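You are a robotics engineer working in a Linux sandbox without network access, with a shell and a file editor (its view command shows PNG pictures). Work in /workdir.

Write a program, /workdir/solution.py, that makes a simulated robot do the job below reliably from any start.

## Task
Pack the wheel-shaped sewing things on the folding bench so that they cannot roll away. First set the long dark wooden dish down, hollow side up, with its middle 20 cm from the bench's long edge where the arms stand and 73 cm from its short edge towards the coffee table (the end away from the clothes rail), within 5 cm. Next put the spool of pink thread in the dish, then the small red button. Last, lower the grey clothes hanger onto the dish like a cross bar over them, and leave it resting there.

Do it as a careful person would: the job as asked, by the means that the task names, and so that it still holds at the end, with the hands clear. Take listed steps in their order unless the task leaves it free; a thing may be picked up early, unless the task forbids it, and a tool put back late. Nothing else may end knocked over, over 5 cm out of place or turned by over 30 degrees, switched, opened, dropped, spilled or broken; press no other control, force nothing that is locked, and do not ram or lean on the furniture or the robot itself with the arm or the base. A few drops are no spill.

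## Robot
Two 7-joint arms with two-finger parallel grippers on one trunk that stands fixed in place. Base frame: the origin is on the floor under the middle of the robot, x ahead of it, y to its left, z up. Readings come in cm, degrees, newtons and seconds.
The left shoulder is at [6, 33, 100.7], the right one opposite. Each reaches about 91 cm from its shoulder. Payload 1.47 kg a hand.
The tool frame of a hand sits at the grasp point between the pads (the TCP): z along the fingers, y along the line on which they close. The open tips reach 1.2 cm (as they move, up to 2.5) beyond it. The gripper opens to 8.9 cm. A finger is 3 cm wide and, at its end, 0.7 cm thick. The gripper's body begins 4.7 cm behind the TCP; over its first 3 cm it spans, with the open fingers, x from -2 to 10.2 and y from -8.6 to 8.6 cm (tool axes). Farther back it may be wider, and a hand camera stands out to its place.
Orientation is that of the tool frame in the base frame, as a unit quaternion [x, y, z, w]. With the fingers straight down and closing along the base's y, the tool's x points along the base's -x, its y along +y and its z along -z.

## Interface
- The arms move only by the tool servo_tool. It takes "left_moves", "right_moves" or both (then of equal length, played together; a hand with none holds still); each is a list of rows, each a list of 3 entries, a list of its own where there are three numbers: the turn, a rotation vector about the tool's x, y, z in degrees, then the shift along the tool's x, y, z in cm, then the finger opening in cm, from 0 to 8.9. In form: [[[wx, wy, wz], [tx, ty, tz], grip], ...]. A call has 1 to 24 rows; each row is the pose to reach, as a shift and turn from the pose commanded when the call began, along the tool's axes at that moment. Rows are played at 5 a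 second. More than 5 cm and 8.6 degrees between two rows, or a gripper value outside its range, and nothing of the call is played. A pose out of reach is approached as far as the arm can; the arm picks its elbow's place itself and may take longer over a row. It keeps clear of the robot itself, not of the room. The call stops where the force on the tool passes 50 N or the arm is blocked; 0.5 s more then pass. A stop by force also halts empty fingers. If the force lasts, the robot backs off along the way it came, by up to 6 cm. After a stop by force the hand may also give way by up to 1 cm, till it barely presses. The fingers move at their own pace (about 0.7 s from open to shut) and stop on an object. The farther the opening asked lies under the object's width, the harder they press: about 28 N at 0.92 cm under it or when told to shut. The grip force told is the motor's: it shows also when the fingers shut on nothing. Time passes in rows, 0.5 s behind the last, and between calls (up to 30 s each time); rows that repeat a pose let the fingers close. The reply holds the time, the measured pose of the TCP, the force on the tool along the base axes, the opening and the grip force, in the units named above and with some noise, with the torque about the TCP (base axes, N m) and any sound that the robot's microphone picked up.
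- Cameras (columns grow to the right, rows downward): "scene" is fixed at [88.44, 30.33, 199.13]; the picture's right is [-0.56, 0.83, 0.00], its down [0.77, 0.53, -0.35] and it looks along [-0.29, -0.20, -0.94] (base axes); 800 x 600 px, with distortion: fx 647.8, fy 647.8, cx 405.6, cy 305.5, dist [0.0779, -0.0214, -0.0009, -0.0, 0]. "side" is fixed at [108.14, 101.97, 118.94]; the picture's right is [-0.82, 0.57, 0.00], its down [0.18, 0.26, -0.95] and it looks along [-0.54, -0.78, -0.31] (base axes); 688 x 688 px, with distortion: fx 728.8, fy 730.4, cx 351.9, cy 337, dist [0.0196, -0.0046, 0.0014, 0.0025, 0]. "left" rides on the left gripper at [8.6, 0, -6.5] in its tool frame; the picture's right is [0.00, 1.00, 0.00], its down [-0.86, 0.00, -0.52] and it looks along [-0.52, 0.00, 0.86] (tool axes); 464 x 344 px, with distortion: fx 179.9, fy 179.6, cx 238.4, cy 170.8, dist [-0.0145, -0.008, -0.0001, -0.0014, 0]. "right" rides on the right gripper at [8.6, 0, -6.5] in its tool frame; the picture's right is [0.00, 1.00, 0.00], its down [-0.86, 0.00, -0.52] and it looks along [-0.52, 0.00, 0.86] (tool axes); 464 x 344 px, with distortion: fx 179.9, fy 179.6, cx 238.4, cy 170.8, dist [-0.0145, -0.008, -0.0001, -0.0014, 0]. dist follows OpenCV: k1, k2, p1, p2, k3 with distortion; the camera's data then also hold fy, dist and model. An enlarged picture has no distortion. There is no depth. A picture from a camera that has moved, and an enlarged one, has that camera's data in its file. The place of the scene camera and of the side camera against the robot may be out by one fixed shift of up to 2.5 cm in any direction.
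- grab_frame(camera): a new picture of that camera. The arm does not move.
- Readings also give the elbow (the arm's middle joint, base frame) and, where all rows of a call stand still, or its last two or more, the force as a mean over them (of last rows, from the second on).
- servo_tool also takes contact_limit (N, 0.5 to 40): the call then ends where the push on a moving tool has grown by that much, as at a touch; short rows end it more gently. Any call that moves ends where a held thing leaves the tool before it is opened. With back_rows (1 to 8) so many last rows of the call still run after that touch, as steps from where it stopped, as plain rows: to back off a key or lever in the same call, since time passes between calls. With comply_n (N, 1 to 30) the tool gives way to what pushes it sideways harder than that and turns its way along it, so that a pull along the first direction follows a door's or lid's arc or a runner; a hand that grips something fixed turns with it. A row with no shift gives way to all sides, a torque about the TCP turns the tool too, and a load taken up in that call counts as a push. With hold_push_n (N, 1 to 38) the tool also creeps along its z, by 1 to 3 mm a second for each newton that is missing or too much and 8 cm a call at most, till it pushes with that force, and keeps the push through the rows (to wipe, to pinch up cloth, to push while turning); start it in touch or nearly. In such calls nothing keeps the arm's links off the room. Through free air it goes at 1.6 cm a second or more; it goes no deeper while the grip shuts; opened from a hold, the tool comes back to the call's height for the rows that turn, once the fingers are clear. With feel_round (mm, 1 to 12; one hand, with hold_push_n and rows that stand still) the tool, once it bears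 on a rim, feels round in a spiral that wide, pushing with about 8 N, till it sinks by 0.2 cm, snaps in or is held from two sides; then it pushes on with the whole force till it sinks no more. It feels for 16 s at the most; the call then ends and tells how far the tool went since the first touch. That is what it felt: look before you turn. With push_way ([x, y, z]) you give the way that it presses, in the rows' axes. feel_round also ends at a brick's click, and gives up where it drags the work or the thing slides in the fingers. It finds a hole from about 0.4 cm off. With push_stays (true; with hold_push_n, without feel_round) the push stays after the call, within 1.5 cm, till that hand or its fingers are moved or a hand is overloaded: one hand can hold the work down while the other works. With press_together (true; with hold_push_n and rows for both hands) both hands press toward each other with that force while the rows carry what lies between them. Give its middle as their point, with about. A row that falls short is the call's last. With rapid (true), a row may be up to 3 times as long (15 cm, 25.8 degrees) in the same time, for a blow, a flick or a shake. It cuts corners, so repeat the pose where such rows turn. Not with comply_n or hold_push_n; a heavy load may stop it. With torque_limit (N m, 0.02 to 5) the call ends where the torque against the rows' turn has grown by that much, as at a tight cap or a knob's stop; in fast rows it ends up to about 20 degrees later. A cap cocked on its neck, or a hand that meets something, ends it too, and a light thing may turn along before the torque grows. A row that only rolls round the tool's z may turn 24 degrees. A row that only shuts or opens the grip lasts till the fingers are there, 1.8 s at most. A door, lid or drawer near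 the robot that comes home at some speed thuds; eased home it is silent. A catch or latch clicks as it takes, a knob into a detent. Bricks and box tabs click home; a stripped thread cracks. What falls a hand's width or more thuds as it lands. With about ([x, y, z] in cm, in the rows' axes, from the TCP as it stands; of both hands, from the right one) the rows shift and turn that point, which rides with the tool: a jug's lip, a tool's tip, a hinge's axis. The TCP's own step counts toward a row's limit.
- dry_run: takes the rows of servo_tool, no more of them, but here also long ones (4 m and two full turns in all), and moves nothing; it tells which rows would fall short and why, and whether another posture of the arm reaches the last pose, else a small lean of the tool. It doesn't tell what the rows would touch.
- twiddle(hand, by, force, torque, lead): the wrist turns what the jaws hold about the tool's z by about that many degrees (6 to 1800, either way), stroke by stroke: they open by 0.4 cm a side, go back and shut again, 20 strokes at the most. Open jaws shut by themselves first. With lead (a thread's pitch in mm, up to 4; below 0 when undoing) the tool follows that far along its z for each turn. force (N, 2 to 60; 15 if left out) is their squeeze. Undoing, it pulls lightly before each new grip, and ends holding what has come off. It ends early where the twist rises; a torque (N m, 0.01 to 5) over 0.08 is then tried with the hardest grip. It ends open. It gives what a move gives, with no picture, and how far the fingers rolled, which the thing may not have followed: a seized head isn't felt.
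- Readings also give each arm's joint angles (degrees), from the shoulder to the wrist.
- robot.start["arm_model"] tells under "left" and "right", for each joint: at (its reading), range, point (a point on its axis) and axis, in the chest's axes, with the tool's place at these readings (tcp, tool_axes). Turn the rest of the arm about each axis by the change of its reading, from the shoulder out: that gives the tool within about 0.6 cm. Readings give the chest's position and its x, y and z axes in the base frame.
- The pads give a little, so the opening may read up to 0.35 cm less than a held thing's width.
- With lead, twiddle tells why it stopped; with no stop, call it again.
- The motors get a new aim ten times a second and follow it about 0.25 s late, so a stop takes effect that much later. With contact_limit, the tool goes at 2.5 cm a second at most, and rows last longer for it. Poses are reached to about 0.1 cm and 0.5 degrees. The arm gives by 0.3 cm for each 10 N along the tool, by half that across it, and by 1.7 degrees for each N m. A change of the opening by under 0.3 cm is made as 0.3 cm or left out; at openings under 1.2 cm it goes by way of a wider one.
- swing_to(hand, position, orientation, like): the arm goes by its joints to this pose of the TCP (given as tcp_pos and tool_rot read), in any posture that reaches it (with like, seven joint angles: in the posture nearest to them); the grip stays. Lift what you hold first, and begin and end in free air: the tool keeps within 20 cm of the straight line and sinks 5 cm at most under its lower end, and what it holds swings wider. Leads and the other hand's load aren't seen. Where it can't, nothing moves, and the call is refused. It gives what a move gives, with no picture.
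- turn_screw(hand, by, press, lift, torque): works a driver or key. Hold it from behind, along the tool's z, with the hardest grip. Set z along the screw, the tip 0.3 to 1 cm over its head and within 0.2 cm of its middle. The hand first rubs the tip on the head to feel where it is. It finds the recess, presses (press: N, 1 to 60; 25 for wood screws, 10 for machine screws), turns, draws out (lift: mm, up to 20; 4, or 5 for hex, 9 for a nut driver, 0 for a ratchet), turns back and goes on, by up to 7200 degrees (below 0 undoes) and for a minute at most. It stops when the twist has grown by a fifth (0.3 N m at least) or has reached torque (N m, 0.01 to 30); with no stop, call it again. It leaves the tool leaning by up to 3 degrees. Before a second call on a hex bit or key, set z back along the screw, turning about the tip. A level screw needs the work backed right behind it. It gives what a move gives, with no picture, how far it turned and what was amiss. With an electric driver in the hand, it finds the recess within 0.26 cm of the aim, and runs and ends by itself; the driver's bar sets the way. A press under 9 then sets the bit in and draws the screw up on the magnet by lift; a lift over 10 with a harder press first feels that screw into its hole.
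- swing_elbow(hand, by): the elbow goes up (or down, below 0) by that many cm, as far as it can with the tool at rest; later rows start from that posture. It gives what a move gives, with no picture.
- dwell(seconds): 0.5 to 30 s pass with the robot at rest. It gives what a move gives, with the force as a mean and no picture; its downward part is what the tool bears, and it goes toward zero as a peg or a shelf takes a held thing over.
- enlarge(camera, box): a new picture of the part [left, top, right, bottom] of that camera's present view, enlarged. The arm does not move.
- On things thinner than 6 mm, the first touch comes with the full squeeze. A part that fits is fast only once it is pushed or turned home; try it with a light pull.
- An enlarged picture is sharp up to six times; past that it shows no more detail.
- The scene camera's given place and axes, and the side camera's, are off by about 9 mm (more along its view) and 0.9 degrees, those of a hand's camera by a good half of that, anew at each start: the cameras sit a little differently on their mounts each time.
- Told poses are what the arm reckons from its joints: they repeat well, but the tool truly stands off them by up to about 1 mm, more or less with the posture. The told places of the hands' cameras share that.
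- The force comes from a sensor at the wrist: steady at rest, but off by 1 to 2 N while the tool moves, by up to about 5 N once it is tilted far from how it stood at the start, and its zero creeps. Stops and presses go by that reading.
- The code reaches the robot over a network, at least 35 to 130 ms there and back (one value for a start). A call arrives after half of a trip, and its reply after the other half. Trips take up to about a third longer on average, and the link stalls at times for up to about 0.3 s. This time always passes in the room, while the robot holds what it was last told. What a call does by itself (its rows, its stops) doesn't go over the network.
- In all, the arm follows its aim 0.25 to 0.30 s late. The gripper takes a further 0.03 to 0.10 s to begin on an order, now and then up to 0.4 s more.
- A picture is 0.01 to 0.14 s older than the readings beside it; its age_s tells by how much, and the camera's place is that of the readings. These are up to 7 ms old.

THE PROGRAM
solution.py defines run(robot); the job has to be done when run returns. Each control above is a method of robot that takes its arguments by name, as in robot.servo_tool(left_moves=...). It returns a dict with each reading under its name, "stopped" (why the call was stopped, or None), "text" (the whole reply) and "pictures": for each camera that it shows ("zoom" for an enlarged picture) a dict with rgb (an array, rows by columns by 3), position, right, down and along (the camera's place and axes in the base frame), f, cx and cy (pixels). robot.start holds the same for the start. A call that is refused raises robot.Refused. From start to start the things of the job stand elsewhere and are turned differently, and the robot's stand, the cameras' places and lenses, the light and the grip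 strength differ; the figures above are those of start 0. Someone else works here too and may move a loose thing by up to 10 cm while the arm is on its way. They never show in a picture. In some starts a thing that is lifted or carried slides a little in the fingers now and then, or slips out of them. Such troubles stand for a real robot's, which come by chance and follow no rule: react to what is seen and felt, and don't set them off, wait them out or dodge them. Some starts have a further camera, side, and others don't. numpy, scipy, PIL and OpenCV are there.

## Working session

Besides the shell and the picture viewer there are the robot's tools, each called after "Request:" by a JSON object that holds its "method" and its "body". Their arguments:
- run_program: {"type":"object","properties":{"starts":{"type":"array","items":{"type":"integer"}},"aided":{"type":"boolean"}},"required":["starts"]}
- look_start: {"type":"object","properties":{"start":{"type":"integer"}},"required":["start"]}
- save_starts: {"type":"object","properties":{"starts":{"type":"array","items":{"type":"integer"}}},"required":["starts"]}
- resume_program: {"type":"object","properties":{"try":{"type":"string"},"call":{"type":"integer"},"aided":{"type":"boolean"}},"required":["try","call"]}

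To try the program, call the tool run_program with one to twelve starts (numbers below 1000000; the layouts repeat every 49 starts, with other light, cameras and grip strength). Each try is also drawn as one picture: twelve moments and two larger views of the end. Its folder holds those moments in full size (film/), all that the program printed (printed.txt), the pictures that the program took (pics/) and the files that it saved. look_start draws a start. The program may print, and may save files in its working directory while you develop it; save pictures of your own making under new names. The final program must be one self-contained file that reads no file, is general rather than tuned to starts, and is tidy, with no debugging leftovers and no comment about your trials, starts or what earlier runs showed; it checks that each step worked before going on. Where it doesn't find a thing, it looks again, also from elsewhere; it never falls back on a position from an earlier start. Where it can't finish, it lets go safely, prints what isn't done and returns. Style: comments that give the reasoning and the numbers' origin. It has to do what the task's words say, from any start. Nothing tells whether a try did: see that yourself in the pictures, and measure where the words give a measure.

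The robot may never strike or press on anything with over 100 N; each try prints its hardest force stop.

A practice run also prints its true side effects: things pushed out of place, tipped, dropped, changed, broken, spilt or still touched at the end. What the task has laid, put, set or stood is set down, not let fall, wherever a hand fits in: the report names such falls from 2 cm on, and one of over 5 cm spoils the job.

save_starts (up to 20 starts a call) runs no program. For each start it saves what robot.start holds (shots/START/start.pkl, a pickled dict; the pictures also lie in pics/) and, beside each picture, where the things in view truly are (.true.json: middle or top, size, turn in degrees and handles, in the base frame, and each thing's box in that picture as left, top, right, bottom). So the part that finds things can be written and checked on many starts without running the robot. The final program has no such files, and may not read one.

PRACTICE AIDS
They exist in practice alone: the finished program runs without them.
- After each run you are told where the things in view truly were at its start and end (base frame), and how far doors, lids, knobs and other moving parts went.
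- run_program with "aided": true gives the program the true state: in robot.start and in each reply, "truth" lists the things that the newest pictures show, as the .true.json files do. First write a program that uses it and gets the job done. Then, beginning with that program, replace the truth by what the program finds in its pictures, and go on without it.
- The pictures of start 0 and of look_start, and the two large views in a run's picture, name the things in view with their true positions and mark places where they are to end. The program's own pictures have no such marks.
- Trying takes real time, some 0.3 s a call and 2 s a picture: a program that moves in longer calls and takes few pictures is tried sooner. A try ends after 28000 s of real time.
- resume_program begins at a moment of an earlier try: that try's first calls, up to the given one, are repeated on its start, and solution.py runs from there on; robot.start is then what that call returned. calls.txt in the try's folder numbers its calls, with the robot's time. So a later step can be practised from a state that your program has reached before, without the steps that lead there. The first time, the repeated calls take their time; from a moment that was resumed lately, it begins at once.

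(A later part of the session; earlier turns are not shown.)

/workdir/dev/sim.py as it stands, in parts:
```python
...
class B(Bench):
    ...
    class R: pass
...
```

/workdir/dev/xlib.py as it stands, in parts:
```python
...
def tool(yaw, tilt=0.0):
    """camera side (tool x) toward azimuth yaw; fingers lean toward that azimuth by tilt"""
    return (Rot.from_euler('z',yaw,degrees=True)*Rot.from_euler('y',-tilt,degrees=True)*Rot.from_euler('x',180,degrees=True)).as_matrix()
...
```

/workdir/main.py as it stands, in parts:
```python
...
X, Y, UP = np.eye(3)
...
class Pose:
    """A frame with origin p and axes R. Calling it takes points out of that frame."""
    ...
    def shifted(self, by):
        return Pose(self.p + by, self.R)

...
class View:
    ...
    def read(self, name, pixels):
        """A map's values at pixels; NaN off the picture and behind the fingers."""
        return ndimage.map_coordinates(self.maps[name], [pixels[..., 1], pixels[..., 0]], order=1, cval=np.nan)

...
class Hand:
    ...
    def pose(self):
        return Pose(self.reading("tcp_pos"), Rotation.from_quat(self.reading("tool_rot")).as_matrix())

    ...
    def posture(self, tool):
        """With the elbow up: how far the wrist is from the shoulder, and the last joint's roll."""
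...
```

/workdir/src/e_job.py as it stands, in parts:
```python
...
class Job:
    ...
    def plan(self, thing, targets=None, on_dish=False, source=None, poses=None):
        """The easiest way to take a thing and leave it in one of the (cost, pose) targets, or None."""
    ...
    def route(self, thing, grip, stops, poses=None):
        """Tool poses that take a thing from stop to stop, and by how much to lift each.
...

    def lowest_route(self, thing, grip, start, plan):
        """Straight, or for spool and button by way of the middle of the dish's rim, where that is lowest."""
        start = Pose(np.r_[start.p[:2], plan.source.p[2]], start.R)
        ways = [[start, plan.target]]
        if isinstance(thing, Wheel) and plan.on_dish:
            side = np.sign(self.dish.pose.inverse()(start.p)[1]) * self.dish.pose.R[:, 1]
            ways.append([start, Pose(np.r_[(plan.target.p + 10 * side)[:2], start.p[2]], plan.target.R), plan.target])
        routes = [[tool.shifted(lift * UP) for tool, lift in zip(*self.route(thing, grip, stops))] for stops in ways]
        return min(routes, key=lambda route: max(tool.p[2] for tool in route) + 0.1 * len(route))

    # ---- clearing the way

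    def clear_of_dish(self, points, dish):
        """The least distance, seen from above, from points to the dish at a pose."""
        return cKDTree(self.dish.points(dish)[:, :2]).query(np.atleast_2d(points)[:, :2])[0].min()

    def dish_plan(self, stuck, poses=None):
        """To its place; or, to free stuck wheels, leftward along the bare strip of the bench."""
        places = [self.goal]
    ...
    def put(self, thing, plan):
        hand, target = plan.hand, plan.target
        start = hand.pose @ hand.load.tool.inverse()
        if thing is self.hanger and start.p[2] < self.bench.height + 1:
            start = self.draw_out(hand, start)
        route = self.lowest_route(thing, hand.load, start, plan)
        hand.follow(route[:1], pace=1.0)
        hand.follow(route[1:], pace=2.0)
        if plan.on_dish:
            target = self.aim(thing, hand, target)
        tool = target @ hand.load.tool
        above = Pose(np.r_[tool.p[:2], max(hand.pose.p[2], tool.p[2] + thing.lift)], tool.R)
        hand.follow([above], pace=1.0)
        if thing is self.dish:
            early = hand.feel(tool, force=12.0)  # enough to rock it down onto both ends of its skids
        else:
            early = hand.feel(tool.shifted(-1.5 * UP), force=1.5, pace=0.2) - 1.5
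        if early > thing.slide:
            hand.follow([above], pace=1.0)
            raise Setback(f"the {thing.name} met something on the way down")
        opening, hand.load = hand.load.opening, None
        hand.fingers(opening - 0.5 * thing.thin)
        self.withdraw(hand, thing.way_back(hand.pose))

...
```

```bash
cd /workdir && cat dev/lg.sh; cat dev/mk.sh; sh dev/lg.sh 20 69 1 260 | cut -c1-220 | head -230
```

```text
# usage: lg.sh run start from to  -> log without home/overview noise
f=/workdir/runs/$(printf %03d $1)_start$2/log.txt
awk -v a=${3:-0} -v b=${4:-9999} '{ if ($1 ~ /^#/) n=substr($1,2)+0; if (n>=a && n<=b) print }' $f | grep -v -E 'tilt 22 |pic (left|right)' | sed -e 's/stopped in row \([0-9]*\) (.* hand): the force on the tool.*/TOUCH@\1/' | cut -c1-210
cd /workdir; cat src/*.py > main.py
if [ "$1" = clean ]; then cp main.py solution.py; else cat main.py dev/hooks.py $1 > solution.py; fi
python3 -c "import ast;ast.parse(open('solution.py').read())"
    snap 90 met 0.94 shift [0.05, 0.37]
    snap 90 met 0.96 shift [0.05, 0.07]
    snap 102 met 1.00 shift [0.49, 2.18]
    snap 108 met 0.99 shift [0.16, 0.07]
FOUND (1.3s)
  dish [69.61, 25.52, 76.25] yaw 93.8 | err [0.21, -0.18] z 80.6 yaw -86.0 tilt 0
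  spool [74.58, -10.28, 78.4] yaw 0.0 sc 1.72 | err [0.18, 0.02] z 78.1 yaw 137.0 tilt 0
  button [61.22, -1.92, 76.45] yaw 0.0 sc 1.37 | err [0.32, -0.12] z 76.2 yaw 115.0 tilt 0
  hanger [59.38, -39.91, 76.6] yaw 90.1 tilt 0.0 raised False | err [0.18, 0.09] z 76.4 yaw -90.0 tilt 90
   #8 t16.9 swing left [56.86, -8.58, 96.18] yaw -39 tilt 0 F[0.3, -0.1, 0.2] w8.88 q[39, 40, 1, 60, 0, 79, 0] 
   #9 t19.1 servo left [60.01, -10.88, 83.67] yaw -39 tilt 0 F[0.1, -0.1, 0.1] w3.0 q[38, 56, 1, 55, -1, 70, 0] 
   #10 t23.6 servo left [60.09, -10.94, 78.5] yaw -39 tilt 0 F[0.3, -0.3, 0.6] w3.0 q[38, 59, 1, 57, -1, 64, 0] TOUCH@20
   #11 t25.8 servo left [60.07, -10.94, 84.47] yaw -39 tilt 0 F[0.3, 0.0, 0.2] w3.0 q[38, 55, 1, 54, -1, 71, 0] 
   #12 t28.0 servo left [57.76, -9.15, 96.35] yaw -39 tilt 0 F[0.0, -0.2, 0.2] w3.0 q[38, 44, 2, 54, -1, 82, 0] 
TOUCH 76.08 stereo 76.25
BENCH (2.7s) [52.25, -65.5, 76.08] 0.0 goal [72.25, 7.5, 76.08] [([-0.88, -0.34, 0.29], [0.19, 0.0, -0.32]), ([0.13, -0.04, 0.3], [0.04, -0.0, -0.06])]
   #13 t29.6 servo left [57.76, -9.16, 96.31] yaw -39 tilt 0 F[0.1, -0.1, 0.0] w8.85 q[38, 44, 2, 54, -1, 82, 0] 
    snap 102 met 0.97 shift [0.45, 2.16]
    snap 108 met 0.99 shift [0.2, 0.08]
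FOUND (1.2s)
  dish [69.69, 25.59, 76.08] yaw 93.8 | err [0.29, -0.11] z 80.6 yaw -86.0 tilt 0
  spool [74.62, -10.22, 78.23] yaw 0.0 sc 1.71 | err [0.22, 0.08] z 78.1 yaw 137.0 tilt 0
  button [61.27, -2.04, 76.28] yaw 0.0 sc 1.32 | err [0.37, -0.24] z 76.2 yaw 115.0 tilt 0
  hanger [59.44, -39.96, 76.43] yaw 90.1 tilt 0.0 raised False | err [0.24, 0.04] z 76.4 yaw -90.0 tilt 90
PLAN (0.6s) spool right cost 5 from [74.21, -10.33, 79.53] yaw 15 tilt 10 to [75.59, -19.11, 79.53] yaw 15 tilt 10 on False
   #20 t42.5 swing right [73.27, -10.75, 96.07] yaw 15 tilt 10 F[0.1, 0.3, 0.7] w8.88 q[18, 43, 0, 58, -1, 68, 4] 
   #21 t45.7 servo right [74.23, -10.24, 85.54] yaw 15 tilt 10 F[0.1, 0.4, 0.5] w4.65 q[18, 50, 1, 65, -1, 56, 4] 
  CHECK spool [74.39, -10.19, 78.23] yaw 0.0 sc 0.71 | err [-0.01, 0.11] z 78.1 yaw 137.0 tilt 0
   #23 t47.4 servo right [73.91, -10.24, 85.56] yaw 15 tilt 10 F[0.2, 0.0, 0.6] w4.65 q[18, 49, 1, 66, -1, 55, 4] 
   #24 t52.2 servo right [74.03, -10.32, 79.5] yaw 15 tilt 10 F[0.1, 0.2, 0.6] w4.65 q[18, 54, 0, 68, -1, 48, 5] 
   #25 t53.9 servo right [74.03, -10.32, 79.52] yaw 15 tilt 10 F[0.1, 0.0, 0.7] w2.72 q[18, 54, 0, 68, -1, 48, 5] 
   #26 t55.6 servo right [74.01, -10.33, 80.48] yaw 15 tilt 10 F[0.2, 0.0, 0.6] w2.72 q[18, 53, 0, 68, -1, 49, 4] held [0.14, 0.07, 1.43] tilt 0 
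   #27 t57.8 servo right [75.64, -19.15, 80.56] yaw 15 tilt 10 F[0.0, 0.0, 0.2] w2.72 q[10, 51, 1, 71, 0, 48, -4] held [0.04, 0.07, 2.4] tilt 0 
   #28 t59.2 servo right [75.64, -19.15, 80.56] yaw 15 tilt 10 F[-0.1, -0.2, 0.6] w2.72 q[10, 51, 1, 71, 0, 48, -4] held [0.04, 0.07, 2.4] tilt 0 
   #29 t60.2 servo right [75.66, -19.14, 80.56] yaw 15 tilt 10 F[0.1, 0.2, 0.7] w2.72 q[10, 51, 1, 71, 0, 48, -4] held [0.02, 0.07, 2.4] tilt 0 TOUCH@2
   #30 t61.7 servo right [75.66, -19.14, 80.56] yaw 15 tilt 10 F[-0.2, 0.2, 0.4] w4.59 q[10, 51, 1, 71, 0, 48, -4] 
   #31 t63.9 servo right [75.65, -19.12, 86.61] yaw 15 tilt 10 F[0.3, 0.2, 0.8] w4.59 q[10, 47, 1, 68, 0, 55, -4] 
   #32 t65.9 servo right [75.63, -19.07, 96.0] yaw 15 tilt 10 F[-0.4, -0.1, 0.5] w4.59 q[10, 44, 1, 57, 0, 69, -3] 
   #33 t67.3 servo right [75.64, -19.07, 96.02] yaw 15 tilt 10 F[-0.3, -0.4, 0.6] w8.88 q[10, 44, 1, 57, 0, 69, -3] 
    snap 102 met 0.97 shift [0.47, 2.16]
    snap 108 met 0.99 shift [0.17, 0.06]
FOUND (1.3s)
  dish [69.65, 25.56, 76.08] yaw 93.8 | err [0.25, -0.14] z 80.6 yaw -86.0 tilt 0
  spool [76.26, -19.02, 78.23] yaw 0.0 sc 1.45 | err [0.16, 0.08] z 78.1 yaw 132.0 tilt 0
  button [61.26, -1.99, 76.28] yaw 0.0 sc 1.34 | err [0.36, -0.19] z 76.2 yaw 115.0 tilt 0
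  hanger [59.42, -39.98, 76.43] yaw 90.1 tilt 0.0 raised False | err [0.22, 0.02] z 76.4 yaw -90.0 tilt 90
PLAN (0.4s) dish left cost 14 from [64.06, 25.18, 79.88] yaw 94 tilt 60 to [66.65, 7.5, 79.88] yaw 90 tilt 60 on True
   #40 t79.3 swing left [63.59, 25.68, 99.65] yaw 0 tilt 25 F[-0.2, 0.0, -1.0] w8.85 q[0, 4, 8, 116, -7, 35, 13] 
    snap 102 met 0.91 shift [0.52, 0.5]
  CHECK dish [69.72, 25.05, 76.08] yaw 94.3 | err [0.32, -0.65] z 80.6 yaw -86.0 tilt 0
   #42 t82.4 swing left [59.8, 24.28, 96.11] yaw 94 tilt 60 F[0.2, 0.3, -1.8] w8.85 q[25, 8, 0, 144, 44, -37, 68] 
   #43 t85.0 servo left [59.91, 24.26, 82.37] yaw 94 tilt 60 F[0.1, 0.2, -1.8] w2.72 q[19, 35, 2, 142, 26, -58, 87] 
    snap 102 met 0.96 shift [0.49, 0.35]
  CHECK dish [69.55, 25.51, 76.08] yaw 94.0 | err [0.15, -0.19] z 80.6 yaw -86.0 tilt 0
   #47 t91.5 servo left [59.82, 24.32, 82.39] yaw 94 tilt 60 F[0.2, 0.2, -1.7] w2.72 q[19, 35, 2, 142, 26, -58, 87] 
   #48 t95.5 servo left [64.2, 24.64, 79.86] yaw 94 tilt 60 F[0.1, 0.4, -1.8] w2.72 q[17, 42, 1, 132, 24, -54, 87] 
      ~~ wooden dish [69.4, 25.7, 80.6] yaw -86.0 tilt 0 -> [69.9, 25.7, 81.0] yaw -87.0 tilt 4
   #49 t97.0 servo left [64.36, 24.7, 80.2] yaw 95 tilt 61 F[1.6, 1.2, 1.3] w0.92 q[17, 42, 1, 132, 24, -56, 87] 
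   #50 t99.6 servo left [64.19, 24.64, 83.31] yaw 94 tilt 72 F[0.0, 0.5, -5.0] w0.92 q[18, 46, 0, 132, 23, -69, 88] held [0.43, 3.1, 5.05] tilt 2 
   #51 t102.6 servo left [66.87, 7.54, 83.78] yaw 90 tilt 73 F[0.3, 0.5, -5.1] w0.92 q[34, 53, 4, 109, 42, -61, 75] held [0.44, 3.12, 5.04] tilt 1 
   #52 t105.2 servo left [66.91, 7.56, 83.74] yaw 91 tilt 61 F[0.3, 0.2, -4.7] w0.92 q[34, 46, 6, 109, 53, -46, 65] held [0.48, 3.11, 5.01] tilt 12 
   #53 t108.2 servo left [66.84, 7.55, 80.33] yaw 90 tilt 61 F[-0.6, 0.8, -1.3] w0.87 q[33, 51, 6, 108, 49, -49, 69] held [0.39, 3.36, 4.73] tilt 6 
      ~~ wooden dish [72.6, 8.0, 81.0] yaw -93.0 tilt 6 -> [72.1, 8.1, 80.6] yaw -93.0 tilt 0
   #54 t109.4 servo left [66.86, 7.54, 80.24] yaw 91 tilt 61 F[0.1, 0.3, -1.7] w2.63 q[33, 51, 6, 108, 50, -48, 68] 
      ~~ wooden dish [72.1, 8.1, 80.6] yaw -93.0 tilt 0 -> [71.7, 8.1, 80.6] yaw -93.0 tilt 0
   #55 t111.5 servo left [62.51, 7.49, 82.67] yaw 91 tilt 61 F[0.2, 0.3, -1.9] w2.63 q[34, 44, 8, 118, 52, -52, 69] 
   #56 t113.8 servo left [62.51, 7.54, 96.09] yaw 91 tilt 61 F[0.2, 0.3, -1.9] w2.63 q[38, 25, 7, 116, 73, -42, 45] 
   #57 t115.2 servo left [62.51, 7.53, 96.07] yaw 91 tilt 61 F[0.1, 0.2, -1.9] w8.88 q[38, 25, 7, 116, 73, -42, 45] 
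    snap 102 met 0.88 shift [0.16, 0.61]
    snap 108 met 1.00 shift [0.17, 0.06]
FOUND (1.2s)
  dish [71.84, 8.05, 76.08] yaw 86.4 | err [0.14, -0.05] z 80.6 yaw -93.0 tilt 0
  spool [76.26, -18.99, 78.23] yaw 0.0 sc 1.44 | err [0.16, 0.11] z 78.1 yaw 132.0 tilt 0
  button [61.26, -2.05, 76.28] yaw 0.0 sc 1.24 | err [0.36, -0.25] z 76.2 yaw 115.0 tilt 0
  hanger [59.42, -39.96, 76.43] yaw 90.1 tilt 0.0 raised False | err [0.22, 0.04] z 76.4 yaw -90.0 tilt 90
PLAN (0.2s) spool right cost 15 from [75.84, -19.71, 79.67] yaw 60 tilt 20 to [71.22, 7.5, 81.82] yaw 41 tilt 20 on True
   #64 t127.5 swing right [75.8, -19.71, 96.07] yaw 60 tilt 20 F[-0.1, 0.1, 0.3] w8.88 q[5, 42, 2, 63, 17, 64, -60] 
   #65 t129.9 servo right [75.89, -19.66, 85.66] yaw 60 tilt 20 F[-0.1, 0.5, 0.6] w4.56 q[5, 46, 3, 73, 18, 50, -64] 
  CHECK spool [76.12, -18.87, 78.23] yaw 0.0 sc 0.75 | err [0.02, 0.23] z 78.1 yaw 132.0 tilt 0
   #67 t131.6 servo right [75.76, -19.66, 85.68] yaw 60 tilt 20 F[0.0, -0.1, 0.7] w4.56 q[5, 46, 3, 73, 18, 50, -64] 
   #68 t136.4 servo right [75.61, -19.56, 79.69] yaw 60 tilt 20 F[-0.1, 0.0, 0.5] w4.56 q[5, 51, 4, 75, 19, 44, -65] 
   #69 t137.8 servo right [75.62, -19.56, 79.71] yaw 60 tilt 20 F[0.1, -0.1, 0.8] w2.72 q[5, 51, 4, 75, 19, 44, -65] 
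   #70 t140.5 servo right [75.67, -19.57, 85.7] yaw 60 tilt 20 F[-0.2, 0.0, 0.7] w2.72 q[4, 46, 4, 73, 17, 51, -63] held [0.08, 0.01, 1.73] tilt 0 
   #71 t144.6 servo right [79.21, -2.28, 86.62] yaw 47 tilt 20 F[-0.2, 0.0, 0.4] w2.72 q[21, 73, -2, 24, 12, 65, -30] held [0.09, 0.03, 1.76] tilt 0 
   #72 t146.2 servo right [79.22, -2.26, 86.2] yaw 47 tilt 20 F[-0.1, 0.0, 0.5] w2.72 q[21, 76, -2, 19, 12, 67, -30] held [0.14, -0.03, 1.76] tilt 0 
   #73 t150.2 servo right [75.68, -19.6, 85.62] yaw 60 tilt 20 F[-0.5, 0.0, 0.7] w2.72 q[2, 46, 7, 73, 14, 50, -61] held [0.17, 0.06, 1.68] tilt 0 
   #74 t151.6 servo right [75.62, -19.55, 85.57] yaw 60 tilt 20 F[-0.3, 0.0, 0.0] w2.72 q[2, 46, 7, 74, 14, 50, -61] held [0.09, 0.05, 1.7] tilt 0 
   #75 t157.0 servo right [75.62, -19.53, 80.88] yaw 60 tilt 20 F[-0.2, 0.0, 0.3] w2.72 q[2, 50, 8, 75, 14, 44, -63] held [0.07, 0.06, 1.71] tilt 0 
   #76 t159.2 servo right [75.65, -19.6, 79.71] yaw 59 tilt 20 F[0.0, 0.0, 0.9] w2.72 q[2, 51, 8, 75, 15, 43, -63] held [0.06, 0.05, 1.63] tilt 0 TOUCH@8
   #77 t160.5 servo right [75.66, -19.6, 79.71] yaw 59 tilt 20 F[0.1, 0.0, 0.6] w4.59 q[2, 51, 8, 75, 15, 43, -63] 
   #78 t162.7 servo right [75.62, -19.58, 85.72] yaw 59 tilt 20 F[-0.1, -0.1, 0.5] w4.59 q[2, 46, 7, 74, 14, 49, -61] 
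   #79 t164.7 servo right [75.59, -19.65, 96.06] yaw 59 tilt 20 F[-0.1, -0.3, 0.7] w4.59 q[2, 41, 7, 65, 12, 63, -57] 
Looking again: the right hand did not get there (fell short).
   #80 t166.1 servo right [75.6, -19.64, 96.08] yaw 59 tilt 20 F[-0.1, 0.0, 0.4] w8.88 q[2, 41, 7, 65, 12, 63, -57] 
    snap 102 met 0.88 shift [0.17, 0.57]
    snap 108 met 1.00 shift [0.18, 0.07]
FOUND (1.2s)
  dish [71.84, 8.05, 76.08] yaw 86.4 | err [0.14, -0.05] z 80.6 yaw -93.0 tilt 0
  spool [76.17, -18.96, 78.23] yaw 0.0 sc 1.44 | err [0.17, 0.14] z 78.1 yaw 131.0 tilt 0
  button [61.25, -2.16, 76.28] yaw 0.0 sc 1.23 | err [0.35, -0.36] z 76.2 yaw 115.0 tilt 0
  hanger [59.43, -39.96, 76.43] yaw 90.1 tilt 0.0 raised False | err [0.23, 0.04] z 76.4 yaw -90.0 tilt 90
PLAN (0.3s) spool right cost 28 from [76.17, -19.99, 79.71] yaw 90 tilt 25 to [71.07, 7.37, 81.86] yaw 41 tilt 25 on True
   #87 t176.0 swing right [73.23, -20.58, 96.12] yaw 90 tilt 25 F[-0.2, 0.1, 1.0] w8.88 q[1, 45, 3, 56, 23, 79, -92] 
   #88 t178.4 servo right [76.15, -19.92, 85.72] yaw 90 tilt 25 F[0.1, -0.3, 0.3] w4.65 q[1, 58, 4, 50, 23, 71, -94] 
  CHECK spool [75.96, -18.83, 78.23] yaw 0.0 sc 0.75 | err [-0.04, 0.27] z 78.1 yaw 131.0 tilt 0
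   #90 t180.2 servo right [76.03, -19.96, 85.67] yaw 90 tilt 25 F[-0.4, 0.2, 0.5] w4.65 q[1, 59, 4, 49, 23, 73, -94] 
   #91 t184.8 servo right [75.95, -19.81, 79.71] yaw 90 tilt 25 F[0.3, -0.3, 0.2] w4.59 q[1, 61, 5, 54, 23, 65, -97] 
   #92 t186.6 servo right [75.95, -19.81, 79.7] yaw 90 tilt 25 F[-0.1, 0.1, 1.0] w2.72 q[1, 61, 5, 54, 23, 65, -97] 
   #93 t189.1 servo right [75.92, -19.8, 85.25] yaw 90 tilt 25 F[-0.3, 0.1, 0.4] w2.72 q[1, 58, 5, 52, 22, 70, -94] held [0.07, -0.02, 1.74] tilt 0 
   #94 t192.3 servo right [79.68, 0.13, 85.61] yaw 53 tilt 25 F[-0.1, 0.5, 0.3] w2.72 q[22, 77, -3, 21, 18, 62, -38] held [0.01, 0.07, 1.78] tilt 0 
   #95 t193.7 servo right [79.67, 0.1, 85.65] yaw 53 tilt 25 F[-0.3, 0.3, 0.7] w2.72 q[21, 75, -2, 24, 17, 60, -38] held [0.07, 0.06, 1.74] tilt 0 
   #96 t197.3 servo right [76.03, -19.8, 85.21] yaw 90 tilt 25 F[-0.4, 0.2, 0.5] w2.72 q[0, 58, 8, 51, 20, 70, -93] held [0.09, -0.03, 1.71] tilt 0 
   #97 t198.7 servo right [75.93, -19.8, 85.22] yaw 90 tilt 25 F[-0.5, 0.0, 0.5] w2.72 q[0, 58, 8, 52, 20, 70, -93] held [0.08, -0.03, 1.72] tilt 0 
   #98 t204.1 servo right [75.91, -19.89, 80.51] yaw 90 tilt 24 F[-0.5, 0.0, 0.2] w2.72 q[0, 61, 8, 54, 20, 65, -95] held [0.05, -0.01, 1.79] tilt 0 
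   #99 t206.1 servo right [76.01, -19.81, 79.7] yaw 90 tilt 25 F[-0.4, 0.3, 0.5] w2.72 q[0, 62, 8, 53, 20, 65, -96] held [0.1, -0.0, 1.7] tilt 0 TOUCH@7
   #100 t207.5 servo right [76.01, -19.81, 79.71] yaw 90 tilt 25 F[-0.6, 0.0, 0.7] w4.59 q[0, 62, 8, 53, 20, 65, -96] 
   #101 t210.5 servo right [75.98, -19.8, 85.69] yaw 90 tilt 25 F[-0.1, -0.1, 0.3] w4.59 q[-1, 58, 8, 51, 19, 71, -93] 
   #102 t212.5 servo right [73.03, -20.24, 96.07] yaw 90 tilt 25 F[-0.3, -0.1, 0.5] w4.59 q[-2, 45, 9, 57, 19, 78, -90] 
Looking again: the right hand did not get there (fell short).
   #103 t213.9 servo right [73.01, -20.25, 96.02] yaw 90 tilt 25 F[0.3, -0.1, 0.3] w8.88 q[-2, 45, 9, 57, 19, 78, -90] 
    snap 102 met 0.87 shift [0.17, 0.55]
    snap 108 met 0.99 shift [0.2, 0.06]
FOUND (1.2s)
  dish [71.84, 8.06, 76.08] yaw 86.5 | err [0.14, -0.04] z 80.6 yaw -93.0 tilt 0
  spool [76.15, -18.95, 78.23] yaw 0.0 sc 1.44 | err [0.15, 0.05] z 78.1 yaw 132.0 tilt 0
  button [61.27, -2.16, 76.28] yaw 0.0 sc 1.16 | err [0.37, -0.36] z 76.2 yaw 115.0 tilt 0
  hanger [59.44, -39.93, 76.43] yaw 90.1 tilt 0.0 raised False | err [0.24, 0.07] z 76.4 yaw -90.0 tilt 90
PLAN (0.2s) spool right cost 35 from [75.73, -19.67, 79.67] yaw 60 tilt 20 to [71.22, 7.51, 81.82] yaw 41 tilt 20 on True
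   #110 t225.9 swing right [75.7, -19.76, 96.22] yaw 60 tilt 20 F[-0.3, 0.2, 0.5] w8.88 q[5, 41, 2, 64, 16, 64, -60] 
   #111 t229.1 servo right [75.75, -19.53, 85.5] yaw 60 tilt 20 F[0.0, -0.1, 0.5] w4.65 q[4, 46, 4, 73, 18, 50, -64] 
  CHECK spool [76.0, -18.83, 78.23] yaw 0.0 sc 0.74 | err [-0.0, 0.17] z 78.1 yaw 132.0 tilt 0
   #113 t230.8 servo right [75.53, -19.62, 85.65] yaw 60 tilt 20 F[-0.2, -0.4, 0.6] w4.65 q[4, 46, 4, 73, 18, 51, -63] 
   #114 t235.4 servo right [75.6, -19.55, 79.7] yaw 59 tilt 20 F[-0.3, -0.1, 0.7] w4.65 q[4, 51, 4, 75, 18, 44, -64] 
   #115 t237.2 servo right [75.58, -19.53, 79.67] yaw 60 tilt 20 F[0.0, -0.1, 0.4] w2.72 q[4, 50, 4, 75, 18, 44, -65] 
   #116 t239.8 servo right [75.64, -19.57, 85.74] yaw 60 tilt 20 F[0.2, 0.0, -0.3] w1.85 q[4, 45, 4, 74, 17, 50, -62] held [4.55, 0.31, 10.49] tilt 89 stopped in row 10 (right hand): the held thing left the too
Looking again: the thing has left the fingers.
      ~~ thread spool [79.9, -13.0, 77.4] yaw 147.0 tilt 89 -> [79.7, -13.5, 77.4] yaw 147.0 tilt 90
   #117 t241.8 servo right [75.64, -19.56, 90.8] yaw 60 tilt 20 F[0.1, 0.0, 0.5] w1.85 q[4, 42, 4, 70, 16, 56, -60] 
   #118 t243.5 servo right [75.67, -19.59, 95.99] yaw 60 tilt 20 F[-0.3, -0.2, 0.8] w1.85 q[4, 41, 4, 64, 15, 63, -58] 
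   #119 t245.1 servo right [75.68, -19.58, 96.02] yaw 60 tilt 20 F[-0.2, -0.1, 0.8] w8.85 q[4, 41, 4, 64, 15, 63, -58] 
    snap 102 met 0.92 shift [0.14, 0.59]
    snap 108 met 1.00 shift [0.2, 0.07]
FOUND (1.3s)
  dish [71.86, 8.03, 76.08] yaw 86.4 | err [0.16, -0.07] z 80.6 yaw -93.0 tilt 0
  spool [79.83, -13.49, 77.48] yaw -127.6 LYING sc 1.59 | err [0.13, 0.01] z 77.4 yaw 147.0 tilt 90
  button [61.42, -2.21, 76.28] yaw 0.0 sc 1.24 | err [0.52, -0.41] z 76.2 yaw 115.0 tilt 0
  hanger [59.45, -39.99, 76.43] yaw 90.1 tilt 0.0 raised False | err [0.25, 0.01] z 76.4 yaw -90.0 tilt 90
PLAN (0.4s) dish left cost 13 from [66.27, 8.38, 79.88] yaw 86 tilt 60 to [64.65, 22.5, 79.88] yaw 90 tilt 60 on False
   #126 t255.0 swing left [65.85, 8.16, 99.65] yaw -0 tilt 25 F[0.2, 0.0, -0.7] w8.88 q[25, 18, 0, 97, -16, 43, 35] 
    snap 102 met 0.91 shift [0.59, 0.61]
  CHECK dish [71.91, 7.43, 76.08] yaw 87.0 | err [0.21, -0.67] z 80.6 yaw -93.0 tilt 0
   #128 t258.4 swing left [62.02, 7.94, 96.1] yaw 87 tilt 60 F[0.1, 0.5, -1.7] w8.88 q[42, 22, 0, 121, 66, -37, 50] 
   #129 t261.0 servo left [61.97, 7.93, 82.37] yaw 87 tilt 60 F[0.4, 0.4, -2.1] w2.69 q[36, 42, 4, 123, 44, -50, 75] 
    snap 102 met 0.99 shift [0.46, 0.35]
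  CHECK dish [71.75, 7.86, 76.08] yaw 86.7 | err [0.05, -0.24] z 80.6 yaw -93.0 tilt 0
   #133 t266.5 servo left [61.98, 7.89, 82.36] yaw 87 tilt 60 F[-0.1, 0.4, -1.7] w2.69 q[36, 42, 4, 122, 45, -50, 74] 
   #134 t270.5 servo left [66.33, 7.75, 79.82] yaw 87 tilt 60 F[-0.3, 0.4, -1.7] w2.69 q[34, 49, 3, 112, 42, -46, 74] 
      ~~ wooden dish [71.7, 8.1, 80.6] yaw -93.0 tilt 0 -> [72.1, 8.0, 81.0] yaw -94.0 tilt 4
   #135 t271.9 servo left [66.51, 7.81, 80.2] yaw 87 tilt 61 F[0.3, 1.7, 0.7] w0.92 q[34, 49, 3, 112, 41, -47, 75] 
   #136 t274.6 servo left [66.35, 7.67, 83.35] yaw 87 tilt 72 F[0.0, 0.5, -5.4] w0.92 q[34, 51, 2, 113, 36, -60, 79] held [0.45, 3.06, 5.03] tilt 2 
   #137 t277.4 servo left [64.87, 22.66, 83.73] yaw 90 tilt 73 F[0.0, 0.4, -5.1] w0.92 q[20, 46, -3, 131, 17, -69, 92] held [0.43, 3.16, 5.03] tilt 1 
   #138 t280.0 servo left [64.83, 22.61, 83.74] yaw 90 tilt 61 F[0.1, 0.4, -4.7] w0.92 q[20, 35, -2, 134, 20, -50, 88] held [0.46, 3.12, 4.98] tilt 12 
   #139 t283.0 servo left [64.84, 22.53, 80.33] yaw 90 tilt 61 F[-1.0, 0.5, -1.8] w0.92 q[19, 42, -2, 131, 18, -55, 90] held [0.32, 3.38, 4.72] tilt 6 
      ~~ wooden dish [70.6, 22.9, 81.0] yaw -93.0 tilt 6 -> [70.1, 23.0, 80.6] yaw -93.0 tilt 0
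   #140 t284.2 servo left [64.85, 22.53, 80.26] yaw 90 tilt 61 F[-0.2, 0.3, -2.0] w2.63 q[19, 42, -2, 131, 18, -54, 90] 
   #141 t286.2 servo left [60.49, 22.51, 82.7] yaw 90 tilt 61 F[0.0, 0.3, -1.9] w2.63 q[20, 35, 0, 141, 20, -57, 90] 
   #142 t288.5 servo left [60.46, 22.52, 96.03] yaw 90 tilt 61 F[0.0, 0.5, -1.8] w2.63 q[25, 9, -2, 145, 34, -37, 74] 
   #143 t290.1 servo left [60.45, 22.49, 96.05] yaw 90 tilt 61 F[0.0, 0.3, -2.0] w8.88 q[25, 9, -2, 145, 34, -37, 74] 
    snap 102 met 0.94 shift [0.61, 0.25]
    snap 108 met 1.00 shift [0.16, 0.08]
FOUND (1.1s)
  dish [70.19, 22.92, 76.08] yaw 86.8 | err [0.19, -0.08] z 80.6 yaw -93.0 tilt 0
  spool [79.77, -13.44, 77.48] yaw 52.7 LYING sc 1.64 | err [0.07, 0.06] z 77.4 yaw 147.0 tilt 90
  button [61.21, -1.91, 76.28] yaw 0.0 sc 1.32 | err [0.31, -0.11] z 76.2 yaw 115.0 tilt 0
  hanger [59.41, -39.96, 76.43] yaw 90.1 tilt 0.0 raised False | err [0.21, 0.04] z 76.4 yaw -90.0 tilt 90
PLAN (0.3s) spool right cost 20 from [78.86, -12.74, 79.32] yaw -37 tilt 30 to [78.85, -23.0, 79.32] yaw -0 tilt 30 on False
   #150 t301.4 swing right [76.94, -13.31, 96.07] yaw -37 tilt 30 F[0.1, -0.3, 0.6] w8.88 q[24, 45, -3, 60, -27, 62, 70] 
   #151 t303.9 servo right [78.9, -12.78, 85.34] yaw -38 tilt 30 F[0.2, 0.0, 0.6] w6.05 q[24, 56, -4, 58, -28, 53, 74] 
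  CHECK spool [79.74, -13.47, 77.48] yaw 57.3 LYING sc 0.72 | err [0.04, 0.03] z 77.4 yaw 147.0 tilt 90
   #153 t305.9 servo right [78.73, -12.79, 85.34] yaw -33 tilt 30 F[-0.6, 0.2, 1.1] w6.08 q[23, 54, -3, 63, -29, 48, 71] 
   #154 t310.7 servo right [78.79, -12.87, 79.28] yaw -32 tilt 30 F[-0.2, 0.4, 0.5] w6.08 q[24, 59, -5, 63, -30, 44, 74] 
   #155 t312.1 servo right [78.78, -12.87, 79.27] yaw -32 tilt 30 F[-0.1, -0.2, 0.7] w4.28 q[24, 59, -5, 63, -30, 44, 74] 
   #156 t313.7 servo right [78.79, -12.85, 80.29] yaw -32 tilt 30 F[-0.5, -0.1, 0.3] w4.28 q[24, 58, -5, 63, -30, 44, 73] held [0.02, 0.05, 2.2] tilt 90 
   #157 t316.7 servo right [78.85, -23.08, 80.2] yaw 0 tilt 30 F[0.0, 0.0, 0.8] w4.28 q[-1, 48, 10, 86, -33, 18, 32] held [-0.2, 0.11, 2.43] tilt 90 
   #158 t318.1 servo right [78.9, -22.96, 80.34] yaw 1 tilt 30 F[-0.5, -0.2, 0.6] w4.28 q[-1, 48, 11, 86, -33, 18, 32] held [-0.22, 0.14, 2.35] tilt 90 
   #159 t319.9 servo right [78.91, -23.04, 79.54] yaw 1 tilt 30 F[-0.1, -0.1, 1.2] w4.28 q[-2, 49, 12, 86, -35, 18, 33] held [-0.22, 0.16, 2.35] tilt 90 TOUCH@6
   #160 t321.4 servo right [78.91, -23.04, 79.54] yaw 1 tilt 30 F[-0.1, 0.0, 0.7] w6.08 q[-2, 49, 12, 86, -35, 18, 33] 
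   #161 t323.7 servo right [78.88, -23.02, 85.56] yaw 1 tilt 30 F[0.0, 0.1, 0.1] w6.08 q[-4, 43, 15, 86, -32, 24, 30] 
   #162 t325.7 servo right [78.85, -22.95, 96.07] yaw 1 tilt 30 F[-0.2, 0.1, 0.5] w6.08 q[-6, 35, 20, 82, -26, 36, 24] 
   #163 t327.1 servo right [78.85, -22.95, 96.08] yaw 1 tilt 30 F[0.0, 0.3, 0.7] w8.88 q[-6, 35, 20, 82, -26, 36, 24] 
    snap 102 met 0.95 shift [0.63, 0.2]
    snap 108 met 1.00 shift [0.2, 0.13]
FOUND (1.1s)
  dish [70.21, 22.91, 76.08] yaw 86.8 | err [0.21, -0.09] z 80.6 yaw -93.0 tilt 0
  spool [80.13, -23.09, 77.48] yaw 90.7 LYING sc 1.44 | err [0.13, 0.11] z 77.4 yaw -180.0 tilt 90
  button [61.29, -1.96, 76.28] yaw 0.0 sc 1.32 | err [0.39, -0.16] z 76.2 yaw 115.0 tilt 0
  hanger [59.45, -39.99, 76.43] yaw 90.1 tilt 0.0 raised False | err [0.25, 0.01] z 76.4 yaw -90.0 tilt 90
PLAN (0.2s) dish left cost 14 from [64.62, 23.22, 79.88] yaw 87 tilt 60 to [66.65, 7.5, 79.88] yaw 90 tilt 60 on True
   #170 t336.4 swing left [64.23, 22.91, 99.64] yaw -0 tilt 25 F[-0.2, -0.1, -0.3] w8.88 q[12, 6, -1, 114, -8, 36, 16] 
    snap 102 met 0.89 shift [0.47, 0.55]
  CHECK dish [70.24, 22.44, 76.08] yaw 87.3 | err [0.24, -0.56] z 80.6 yaw -93.0 tilt 0
   #172 t338.7 swing left [60.33, 22.89, 96.06] yaw 87 tilt 60 F[-0.1, 0.5, -1.8] w8.88 q[16, 7, 4, 146, 27, -35, 76] 
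   #173 t341.4 servo left [60.33, 23.0, 82.36] yaw 87 tilt 60 F[-0.3, 0.4, -1.8] w2.69 q[16, 35, 1, 142, 16, -57, 88] 
    snap 102 met 1.00 shift [0.3, 0.4]
  CHECK dish [70.1, 22.71, 76.08] yaw 87.0 | err [0.1, -0.29] z 80.6 yaw -93.0 tilt 0
   #177 t346.1 servo left [60.3, 22.9, 82.4] yaw 87 tilt 60 F[0.0, 0.4, -2.0] w2.69 q[16, 34, 1, 142, 16, -57, 88] 
   #178 t350.1 servo left [64.76, 22.74, 79.86] yaw 88 tilt 60 F[0.0, 0.3, -2.0] w2.69 q[15, 42, 1, 132, 14, -54, 88] 
      ~~ wooden dish [70.0, 23.0, 80.6] yaw -93.0 tilt 0 -> [70.4, 22.9, 81.0] yaw -94.0 tilt 4
   #179 t351.6 servo left [64.85, 22.67, 80.13] yaw 87 tilt 61 F[1.8, 0.7, 0.7] w0.92 q[15, 42, 1, 132, 14, -55, 88] 
   #180 t354.2 servo left [64.72, 22.64, 83.3] yaw 87 tilt 72 F[-0.2, 0.7, -5.4] w0.81 q[15, 45, 1, 131, 13, -69, 89] held [0.55, 3.03, 5.7] tilt 2 
   #181 t357.1 servo left [66.77, 7.47, 83.62] yaw 90 tilt 73 F[-0.3, 0.5, -4.9] w0.81 q[33, 53, 6, 109, 41, -62, 75] held [0.55, 3.0, 5.7] tilt 2 
   #182 t359.6 servo left [66.89, 7.55, 83.65] yaw 90 tilt 61 F[0.0, 0.3, -5.0] w0.81 q[33, 46, 6, 110, 52, -46, 65] held [0.55, 3.02, 5.77] tilt 12 
   #183 t362.6 servo left [66.83, 7.41, 80.35] yaw 90 tilt 62 F[-1.3, 1.3, 0.2] w0.76 q[32, 51, 7, 108, 48, -50, 69] held [0.47, 3.47, 5.25] tilt 4 
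      ~~ wooden dish [73.1, 7.9, 80.9] yaw -98.0 tilt 4 -> [72.8, 7.9, 80.6] yaw -98.0 tilt 0
   #184 t364.2 servo left [66.8, 7.4, 80.32] yaw 90 tilt 62 F[-0.2, 0.3, -2.0] w2.72 q[32, 51, 7, 108, 48, -49, 69] 
   #185 t366.2 servo left [62.49, 7.38, 82.6] yaw 90 tilt 61 F[-0.1, 0.4, -2.1] w2.72 q[34, 44, 9, 118, 51, -52, 69] 
   #186 t368.4 servo left [62.44, 7.51, 96.0] yaw 90 tilt 61 F[-0.5, 1.0, -2.8] w2.72 q[36, 25, 8, 116, 72, -42, 46] 
   #187 t369.8 servo left [62.49, 7.43, 96.05] yaw 90 tilt 61 F[-0.2, 0.2, -2.2] w8.88 q[36, 25, 8, 116, 72, -42, 46] 
    snap 102 met 0.87 shift [0.96, 1.92]
    snap 108 met 0.99 shift [0.17, 0.02]
FOUND (1.1s)
  dish [72.96, 7.85, 76.08] yaw 82.1 | err [0.16, -0.05] z 80.6 yaw -98.0 tilt 0
  spool [80.1, -23.11, 77.48] yaw 89.2 LYING sc 1.43 | err [0.1, 0.09] z 77.4 yaw -180.0 tilt 90
  button [61.25, -2.09, 76.28] yaw 0.0 sc 1.30 | err [0.35, -0.29] z 76.2 yaw 115.0 tilt 0
  hanger [59.42, -39.97, 76.43] yaw 90.0 tilt 0.0 raised False | err [0.22, 0.03] z 76.4 yaw -90.0 tilt 90
PLAN (0.1s) spool right cost 23 from [79.13, -23.1, 79.29] yaw -1 tilt 25 to [72.0, 7.98, 81.44] yaw -8 tilt 25 on True
   #194 t381.2 swing right [79.17, -22.92, 95.99] yaw -1 tilt 25 F[-0.3, 0.1, 0.4] w8.88 q[9, 38, 0, 74, -6, 44, 13] 
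   #195 t384.4 servo right [79.16, -23.26, 85.37] yaw -0 tilt 25 F[-0.2, 0.1, 0.8] w6.08 q[9, 44, -1, 81, -6, 30, 14] 
  CHECK spool [80.1, -22.99, 77.48] yaw 89.6 LYING sc 0.74 | err [0.1, 0.21] z 77.4 yaw -180.0 tilt 90
   #197 t386.0 servo right [79.09, -22.99, 85.34] yaw -0 tilt 25 F[-0.2, -0.1, 0.6] w6.08 q[9, 44, -1, 82, -6, 30, 14] 
```

```bash
cd /workdir && python3 - <<'E'
import re
p='src/e_job.py'; s=open(p).read()
old=s[s.index("    def lowest_route("):s.index("    # ---- clearing the way")]
new='''    def lowest_route(self, thing, start, plan):
        """Straight, or for spool and button over the middle of a rim, if that is lower and within reach."""
        hand, start = plan.hand, Pose(np.r_[start.p[:2], plan.source.p[2]], start.R)
        ways = [[start, plan.target]]
        if isinstance(thing, Wheel) and plan.on_dish:
            for side in (10, -10):
                beside = plan.target.p + side * self.dish.pose.R[:, 1]
                ways.append([start, Pose(np.r_[beside[:2], start.p[2]], plan.target.R), plan.target])

        def cost(route):
            too_far = max(hand.posture(tool)[0] for tool in route) - (hand.arm_length - 1)
            return max(too_far, 0), max(tool.p[2] for tool in route) + 0.1 * len(route)

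        routes = (self.route(thing, hand.load, stops) for stops in ways)
        return min(([tool.shifted(lift * UP) for tool, lift in zip(*route)] for route in routes), key=cost)

'''
s=s.replace(old,new).replace("self.lowest_route(thing, hand.load, start, plan)","self.lowest_route(thing, start, plan)")
open(p,'w').write(s)
E
grep -n lowest_route dev/*.py src/*.py; cat dev/sim.py | head -80
```

```text
dev/sim.py:32:        lift=max(x.p[2] for x in job.lowest_route(t,p.grip,p.source,p))-(p.source@p.grip.tool).p[2]; job.to_park.discard(t)
src/e_job.py:242:    def lowest_route(self, thing, start, plan):
src/e_job.py:395:        route = self.lowest_route(thing, start, plan)
# offline planner test on the true layouts
import sys; sys.path.insert(0,'/workdir/dev')
from off import *
import json,time
class B(Bench):
    def __init__(s,X0,Y0):
        s.height=76.; s.frame=level((X0-13,Y0-66,76)); s.on_top=s.margin(CHART.points(76))>0; s.X0=X0
    def upd(s,job):
        bare=s.on_top&(CHART.xy[...,0]<s.X0+14); s.covered=s.on_top&~bare
        t=cKDTree(np.concatenate([t.points() for t in job.things])[:,:2])
        bare&=t.query(CHART.xy)[0]>0.9
        s.room=ndimage.distance_transform_edt(bare)*.5
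def make(s):
    st=pickle.load(open(f'/workdir/shots/{s}/start.pkl','rb')); T={}
    for f in glob.glob(f'/workdir/shots/{s}/pics/*.true.json'):
        for t in json.load(open(f))['things']: T[t['name']]=t
    class R: pass
    r=R(); r.start=st; job=Job(r)
    X0,Y0=T['front of the bench']['top'][:2]; job.bench=B(X0,Y0)
    job.goal=level((X0+7,Y0+7,76),90)
    job.dish.pose=level(T['wooden dish']['centre'][:2]+[76],T['wooden dish']['yaw'])
    job.spool.pose=level(T['thread spool']['centre']); job.button.pose=level(T['button']['centre'])
    job.hanger_place=job.hanger.pose=level((X0-13+17.9,Y0-40,76.35),90)
    return job
def play(job,rng=None):
    out=[]
    for i in range(12):
        job.bench.upd(job)
        if not job.still_to_place(): break
        t0=time.time(); t,p=job.next_move()
        if not p: out.append('DEAD '+t.name); break
        lift=max(x.p[2] for x in job.lowest_route(t,p.grip,p.source,p))-(p.source@p.grip.tool).p[2]; job.to_park.discard(t)
        a,b=p.source@p.grip.tool,p.target@p.grip.tool
        on=p.on_dish or (t is job.dish and p.target.apart(job.goal)[0]<1)
        out.append(f"{t.name[0].upper() if on else t.name[0]}{p.hand.side[0]}:{p.cost:.0f},t{angle_between(a.R[:,2],-UP):.0f}/{angle_between(b.R[:,2],-UP):.0f},l{lift:.0f}"+(f',{time.time()-t0:.0f}s' if time.time()-t0>3 else ''))
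        t.pose=p.target if not isinstance(t,Wheel) else Pose(p.target.p); t.on_dish=p.on_dish
        if rng is not None: t.pose=t.pose.shifted(np.r_[rng.normal(0,.3 if t is not job.dish else .6,2),0])
    return out
if __name__=='__main__':
    rng=np.random.default_rng(0)
    for s in map(int,sys.argv[1:]) if sys.argv[1:] else range(36):
        job=make(s); print(s,f'X{job.bench.X0:.0f}',' '.join(play(job,rng)),flush=True)
```

```bash
cd /workdir && python3 - <<'E'
p='dev/sim.py'; s=open(p).read()
s=s.replace("        lift=max(x.p[2] for x in job.lowest_route(t,p.grip,p.source,p))-(p.source@p.grip.tool).p[2]; job.to_park.discard(t)",
"        p.hand.load=p.grip; rt=job.lowest_route(t,p.source,p); p.hand.load=None\n        lift=max(x.p[2] for x in rt)-(p.source@p.grip.tool).p[2]; job.to_park.discard(t)\n        sl=p.hand.arm_length-max(p.hand.posture(x)[0] for x in rt)")
s=s.replace("""l{lift:.0f}"+""","""l{lift:.0f}"+(f',SL{sl:.1f}' if sl<1.2 else '')+""")
open(p,'w').write(s)
E
sh dev/mk.sh && python3 dev/sim.py
```

```text
0 X65 sl:1,t0/0,l1 bl:3,t0/0,l1 Dl:12,t60/60,l4 Sl:9,t5/5,l6 Bl:42,t0/10,l7 Hr:20,t0/0,l13
1 X60 sl:3,t0/0,l3 Dl:13,t60/60,l4 Sr:14,t15/15,l6 Bl:25,t0/0,l7 Hr:20,t0/0,l13
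2 X60 Dl:31,t60/60,l4 Sl:13,t0/0,l7 Br:9,t0/0,l7 Hr:18,t0/0,l13
3 X60 bl:1,t0/0,l1 Dl:22,t60/60,l4 Sl:3,t0/0,l6 Bl:18,t0/0,l7 Hr:20,t0/0,l13
4 X65 sr:22,t10/10,l3 bl:16,t0/0,l1 Dl:15,t60/60,l4 Sr:11,t20/20,l6 Br:27,t0/20,l7 Hr:20,t0/0,l13
5 X65 sl:2,t0/0,l1 Dl:25,t60/60,l4 Sl:11,t5/5,l6 Br:25,t0/10,l7 Hr:20,t0/0,l13
6 X65 sl:5,t0/0,l3 Dl:19,t60/60,l4 Sl:10,t10/10,l6 Br:40,t0/20,l7 Hr:20,t0/0,l13
7 X70 sr:11,t20/20,l1 Dl:13,t60/60,l4 Sl:13,t20/20,l6 Br:39,t0/30,l8 Hr:35,t0/0,l13,SL0.8
8 X60 sr:1,t0/0,l1 Dl:22,t60/60,l4 Sr:14,t25/25,l6 Bl:9,t0/0,l7 Hr:18,t0/0,l13
9 X60 sr:1,t0/0,l1 Dl:17,t60/60,l4 Sr:12,t20/20,l6 Br:16,t0/0,l7 Hr:17,t0/0,l13
10 X65 sl:1,t0/0,l1 Dl:16,t60/60,l4 Sr:9,t15/15,l7 Bl:49,t0/30,l7 Hr:20,t0/0,l13
11 X60 br:22,t5/5,l1 Dl:18,t60/60,l4 Sr:6,t5/5,l6 Br:19,t0/0,l7 Hr:17,t0/0,l13
12 X65 sr:3,t5/5,l1 bl:17,t5/5,l1 Dl:12,t60/60,l4 Sl:12,t5/5,l6 Bl:42,t0/10,l7 Hr:20,t0/0,l13
13 X70 br:49,t15/15,l1 Dl:13,t60/60,l4 Sl:11,t20/20,l7 Br:46,t0/30,l7 Hr:44,t15/15,l13
14 X65 sr:2,t0/0,l1 bl:26,t0/0,l1 Dl:15,t60/60,l4 Sl:10,t5/5,l6 Bl:40,t0/10,l7 Hr:20,t0/0,l13
15 X60 sr:1,t0/0,l1 Dl:15,t60/60,l4 Sr:11,t20/20,l6 Bl:9,t0/0,l7 Hr:17,t0/0,l13
16 X60 sl:11,t5/5,l1 Dl:14,t60/60,l4 Sl:5,t0/0,l7 Bl:13,t0/0,l7 Hr:19,t0/0,l13
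17 X65 sl:1,t0/0,l1 Dl:21,t60/60,l4 Sl:15,t10/10,l7 Bl:49,t0/30,l8 Hr:20,t0/0,l13
18 X60 sr:10,t0/0,l2,3s bl:0,t0/0,l1 Dl:22,t60/60,l4 Sr:8,t15/15,l6 Bl:22,t0/0,l7 Hr:17,t0/0,l13
19 X65 bl:23,t5/5,l1 Dl:12,t60/60,l4 Sl:4,t5/5,l6 Bl:38,t0/10,l7 Hr:20,t0/0,l13
20 X65 sr:6,t10/10,l1 Dl:14,t60/60,l4 Sr:11,t20/20,l6 Br:38,t0/20,l8 Hr:20,t0/0,l13
21 X65 sr:21,t35/35,l1 br:49,t5/5,l1 Dl:15,t60/60,l4 Sl:12,t20/20,l6 Br:35,t0/20,l7 Hr:20,t0/0,l13
22 X65 sr:2,t0/0,l1 bl:39,t5/5,l6 Dl:14,t60/60,l4 Sl:10,t10/10,l6 Bl:44,t0/10,l7 Hr:20,t0/0,l13
23 X65 Dl:12,t60/60,l4 Sl:6,t10/10,l6 Bl:36,t0/10,l7 Hr:20,t0/0,l13
24 X70 br:36,t10/10,l1 Dr:35,t60/60,l4 Sl:13,t20/20,l7 Br:39,t0/20,l7 Hr:54,t20/20,l13,SL0.6
25 X65 Dl:23,t60/60,l4 Sl:4,t5/5,l6 Bl:40,t0/10,l7 Hr:20,t0/0,l13
26 X65 sr:4,t5/5,l1 br:25,t5/5,l1 Dl:13,t60/60,l4 Sl:10,t15/15,l6 Bl:52,t0/10,l7 Hr:20,t0/0,l13
27 X70 sr:8,t15/15,l1 bl:44,t5/5,l3 Dl:14,t60/60,l4 Sl:13,t15/15,l6 Bl:55,t0/30,l8 Hr:27,t0/0,l13,SL0.5
28 X60 sr:5,t5/5,l1 bl:14,t0/0,l1 Dl:13,t60/60,l4 Sl:5,t5/5,l6 Bl:20,t0/0,l7 Hr:20,t0/0,l13
29 X70 sl:15,t25/25,l1 bl:18,t5/5,l1 Dl:12,t60/60,l4 Sl:9,t15/15,l6 Bl:53,t0/30,l8 Hr:33,t0/0,l13,SL0.4
30 X65 br:1,t0/0,l1 Dl:17,t60/60,l4 Sl:6,t10/10,l7 Br:39,t0/10,l7 Hr:20,t0/0,l13
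31 X65 Dl:14,t60/60,l4 Sr:10,t20/20,l6 Br:27,t0/20,l7 Hr:20,t0/0,l13
32 X70 sr:14,t25/25,l1 bl:5,t0/0,l1 Dl:15,t60/60,l4 Sl:11,t20/20,l7 Bl:59,t0/30,l7 Hr:33,t0/0,l13,SL0.2
33 X70 sr:8,t10/10,l1 br:76,t20/20,l2 Dl:18,t60/60,l4 Sl:13,t15/15,l6 Bl:59,t0/30,l7 Hr:54,t20/20,l13,SL1.0
34 X65 sr:4,t0/0,l1 br:10,t0/0,l6 Dl:16,t60/60,l4 Sl:12,t10/10,l6 Br:32,t0/10,l8 Hr:20,t0/0,l13
35 X60 br:5,t0/0,l6 Dl:18,t60/60,l4 Sr:5,t10/10,l6 Br:17,t0/0,l7 Hr:17,t0/0,l13
```

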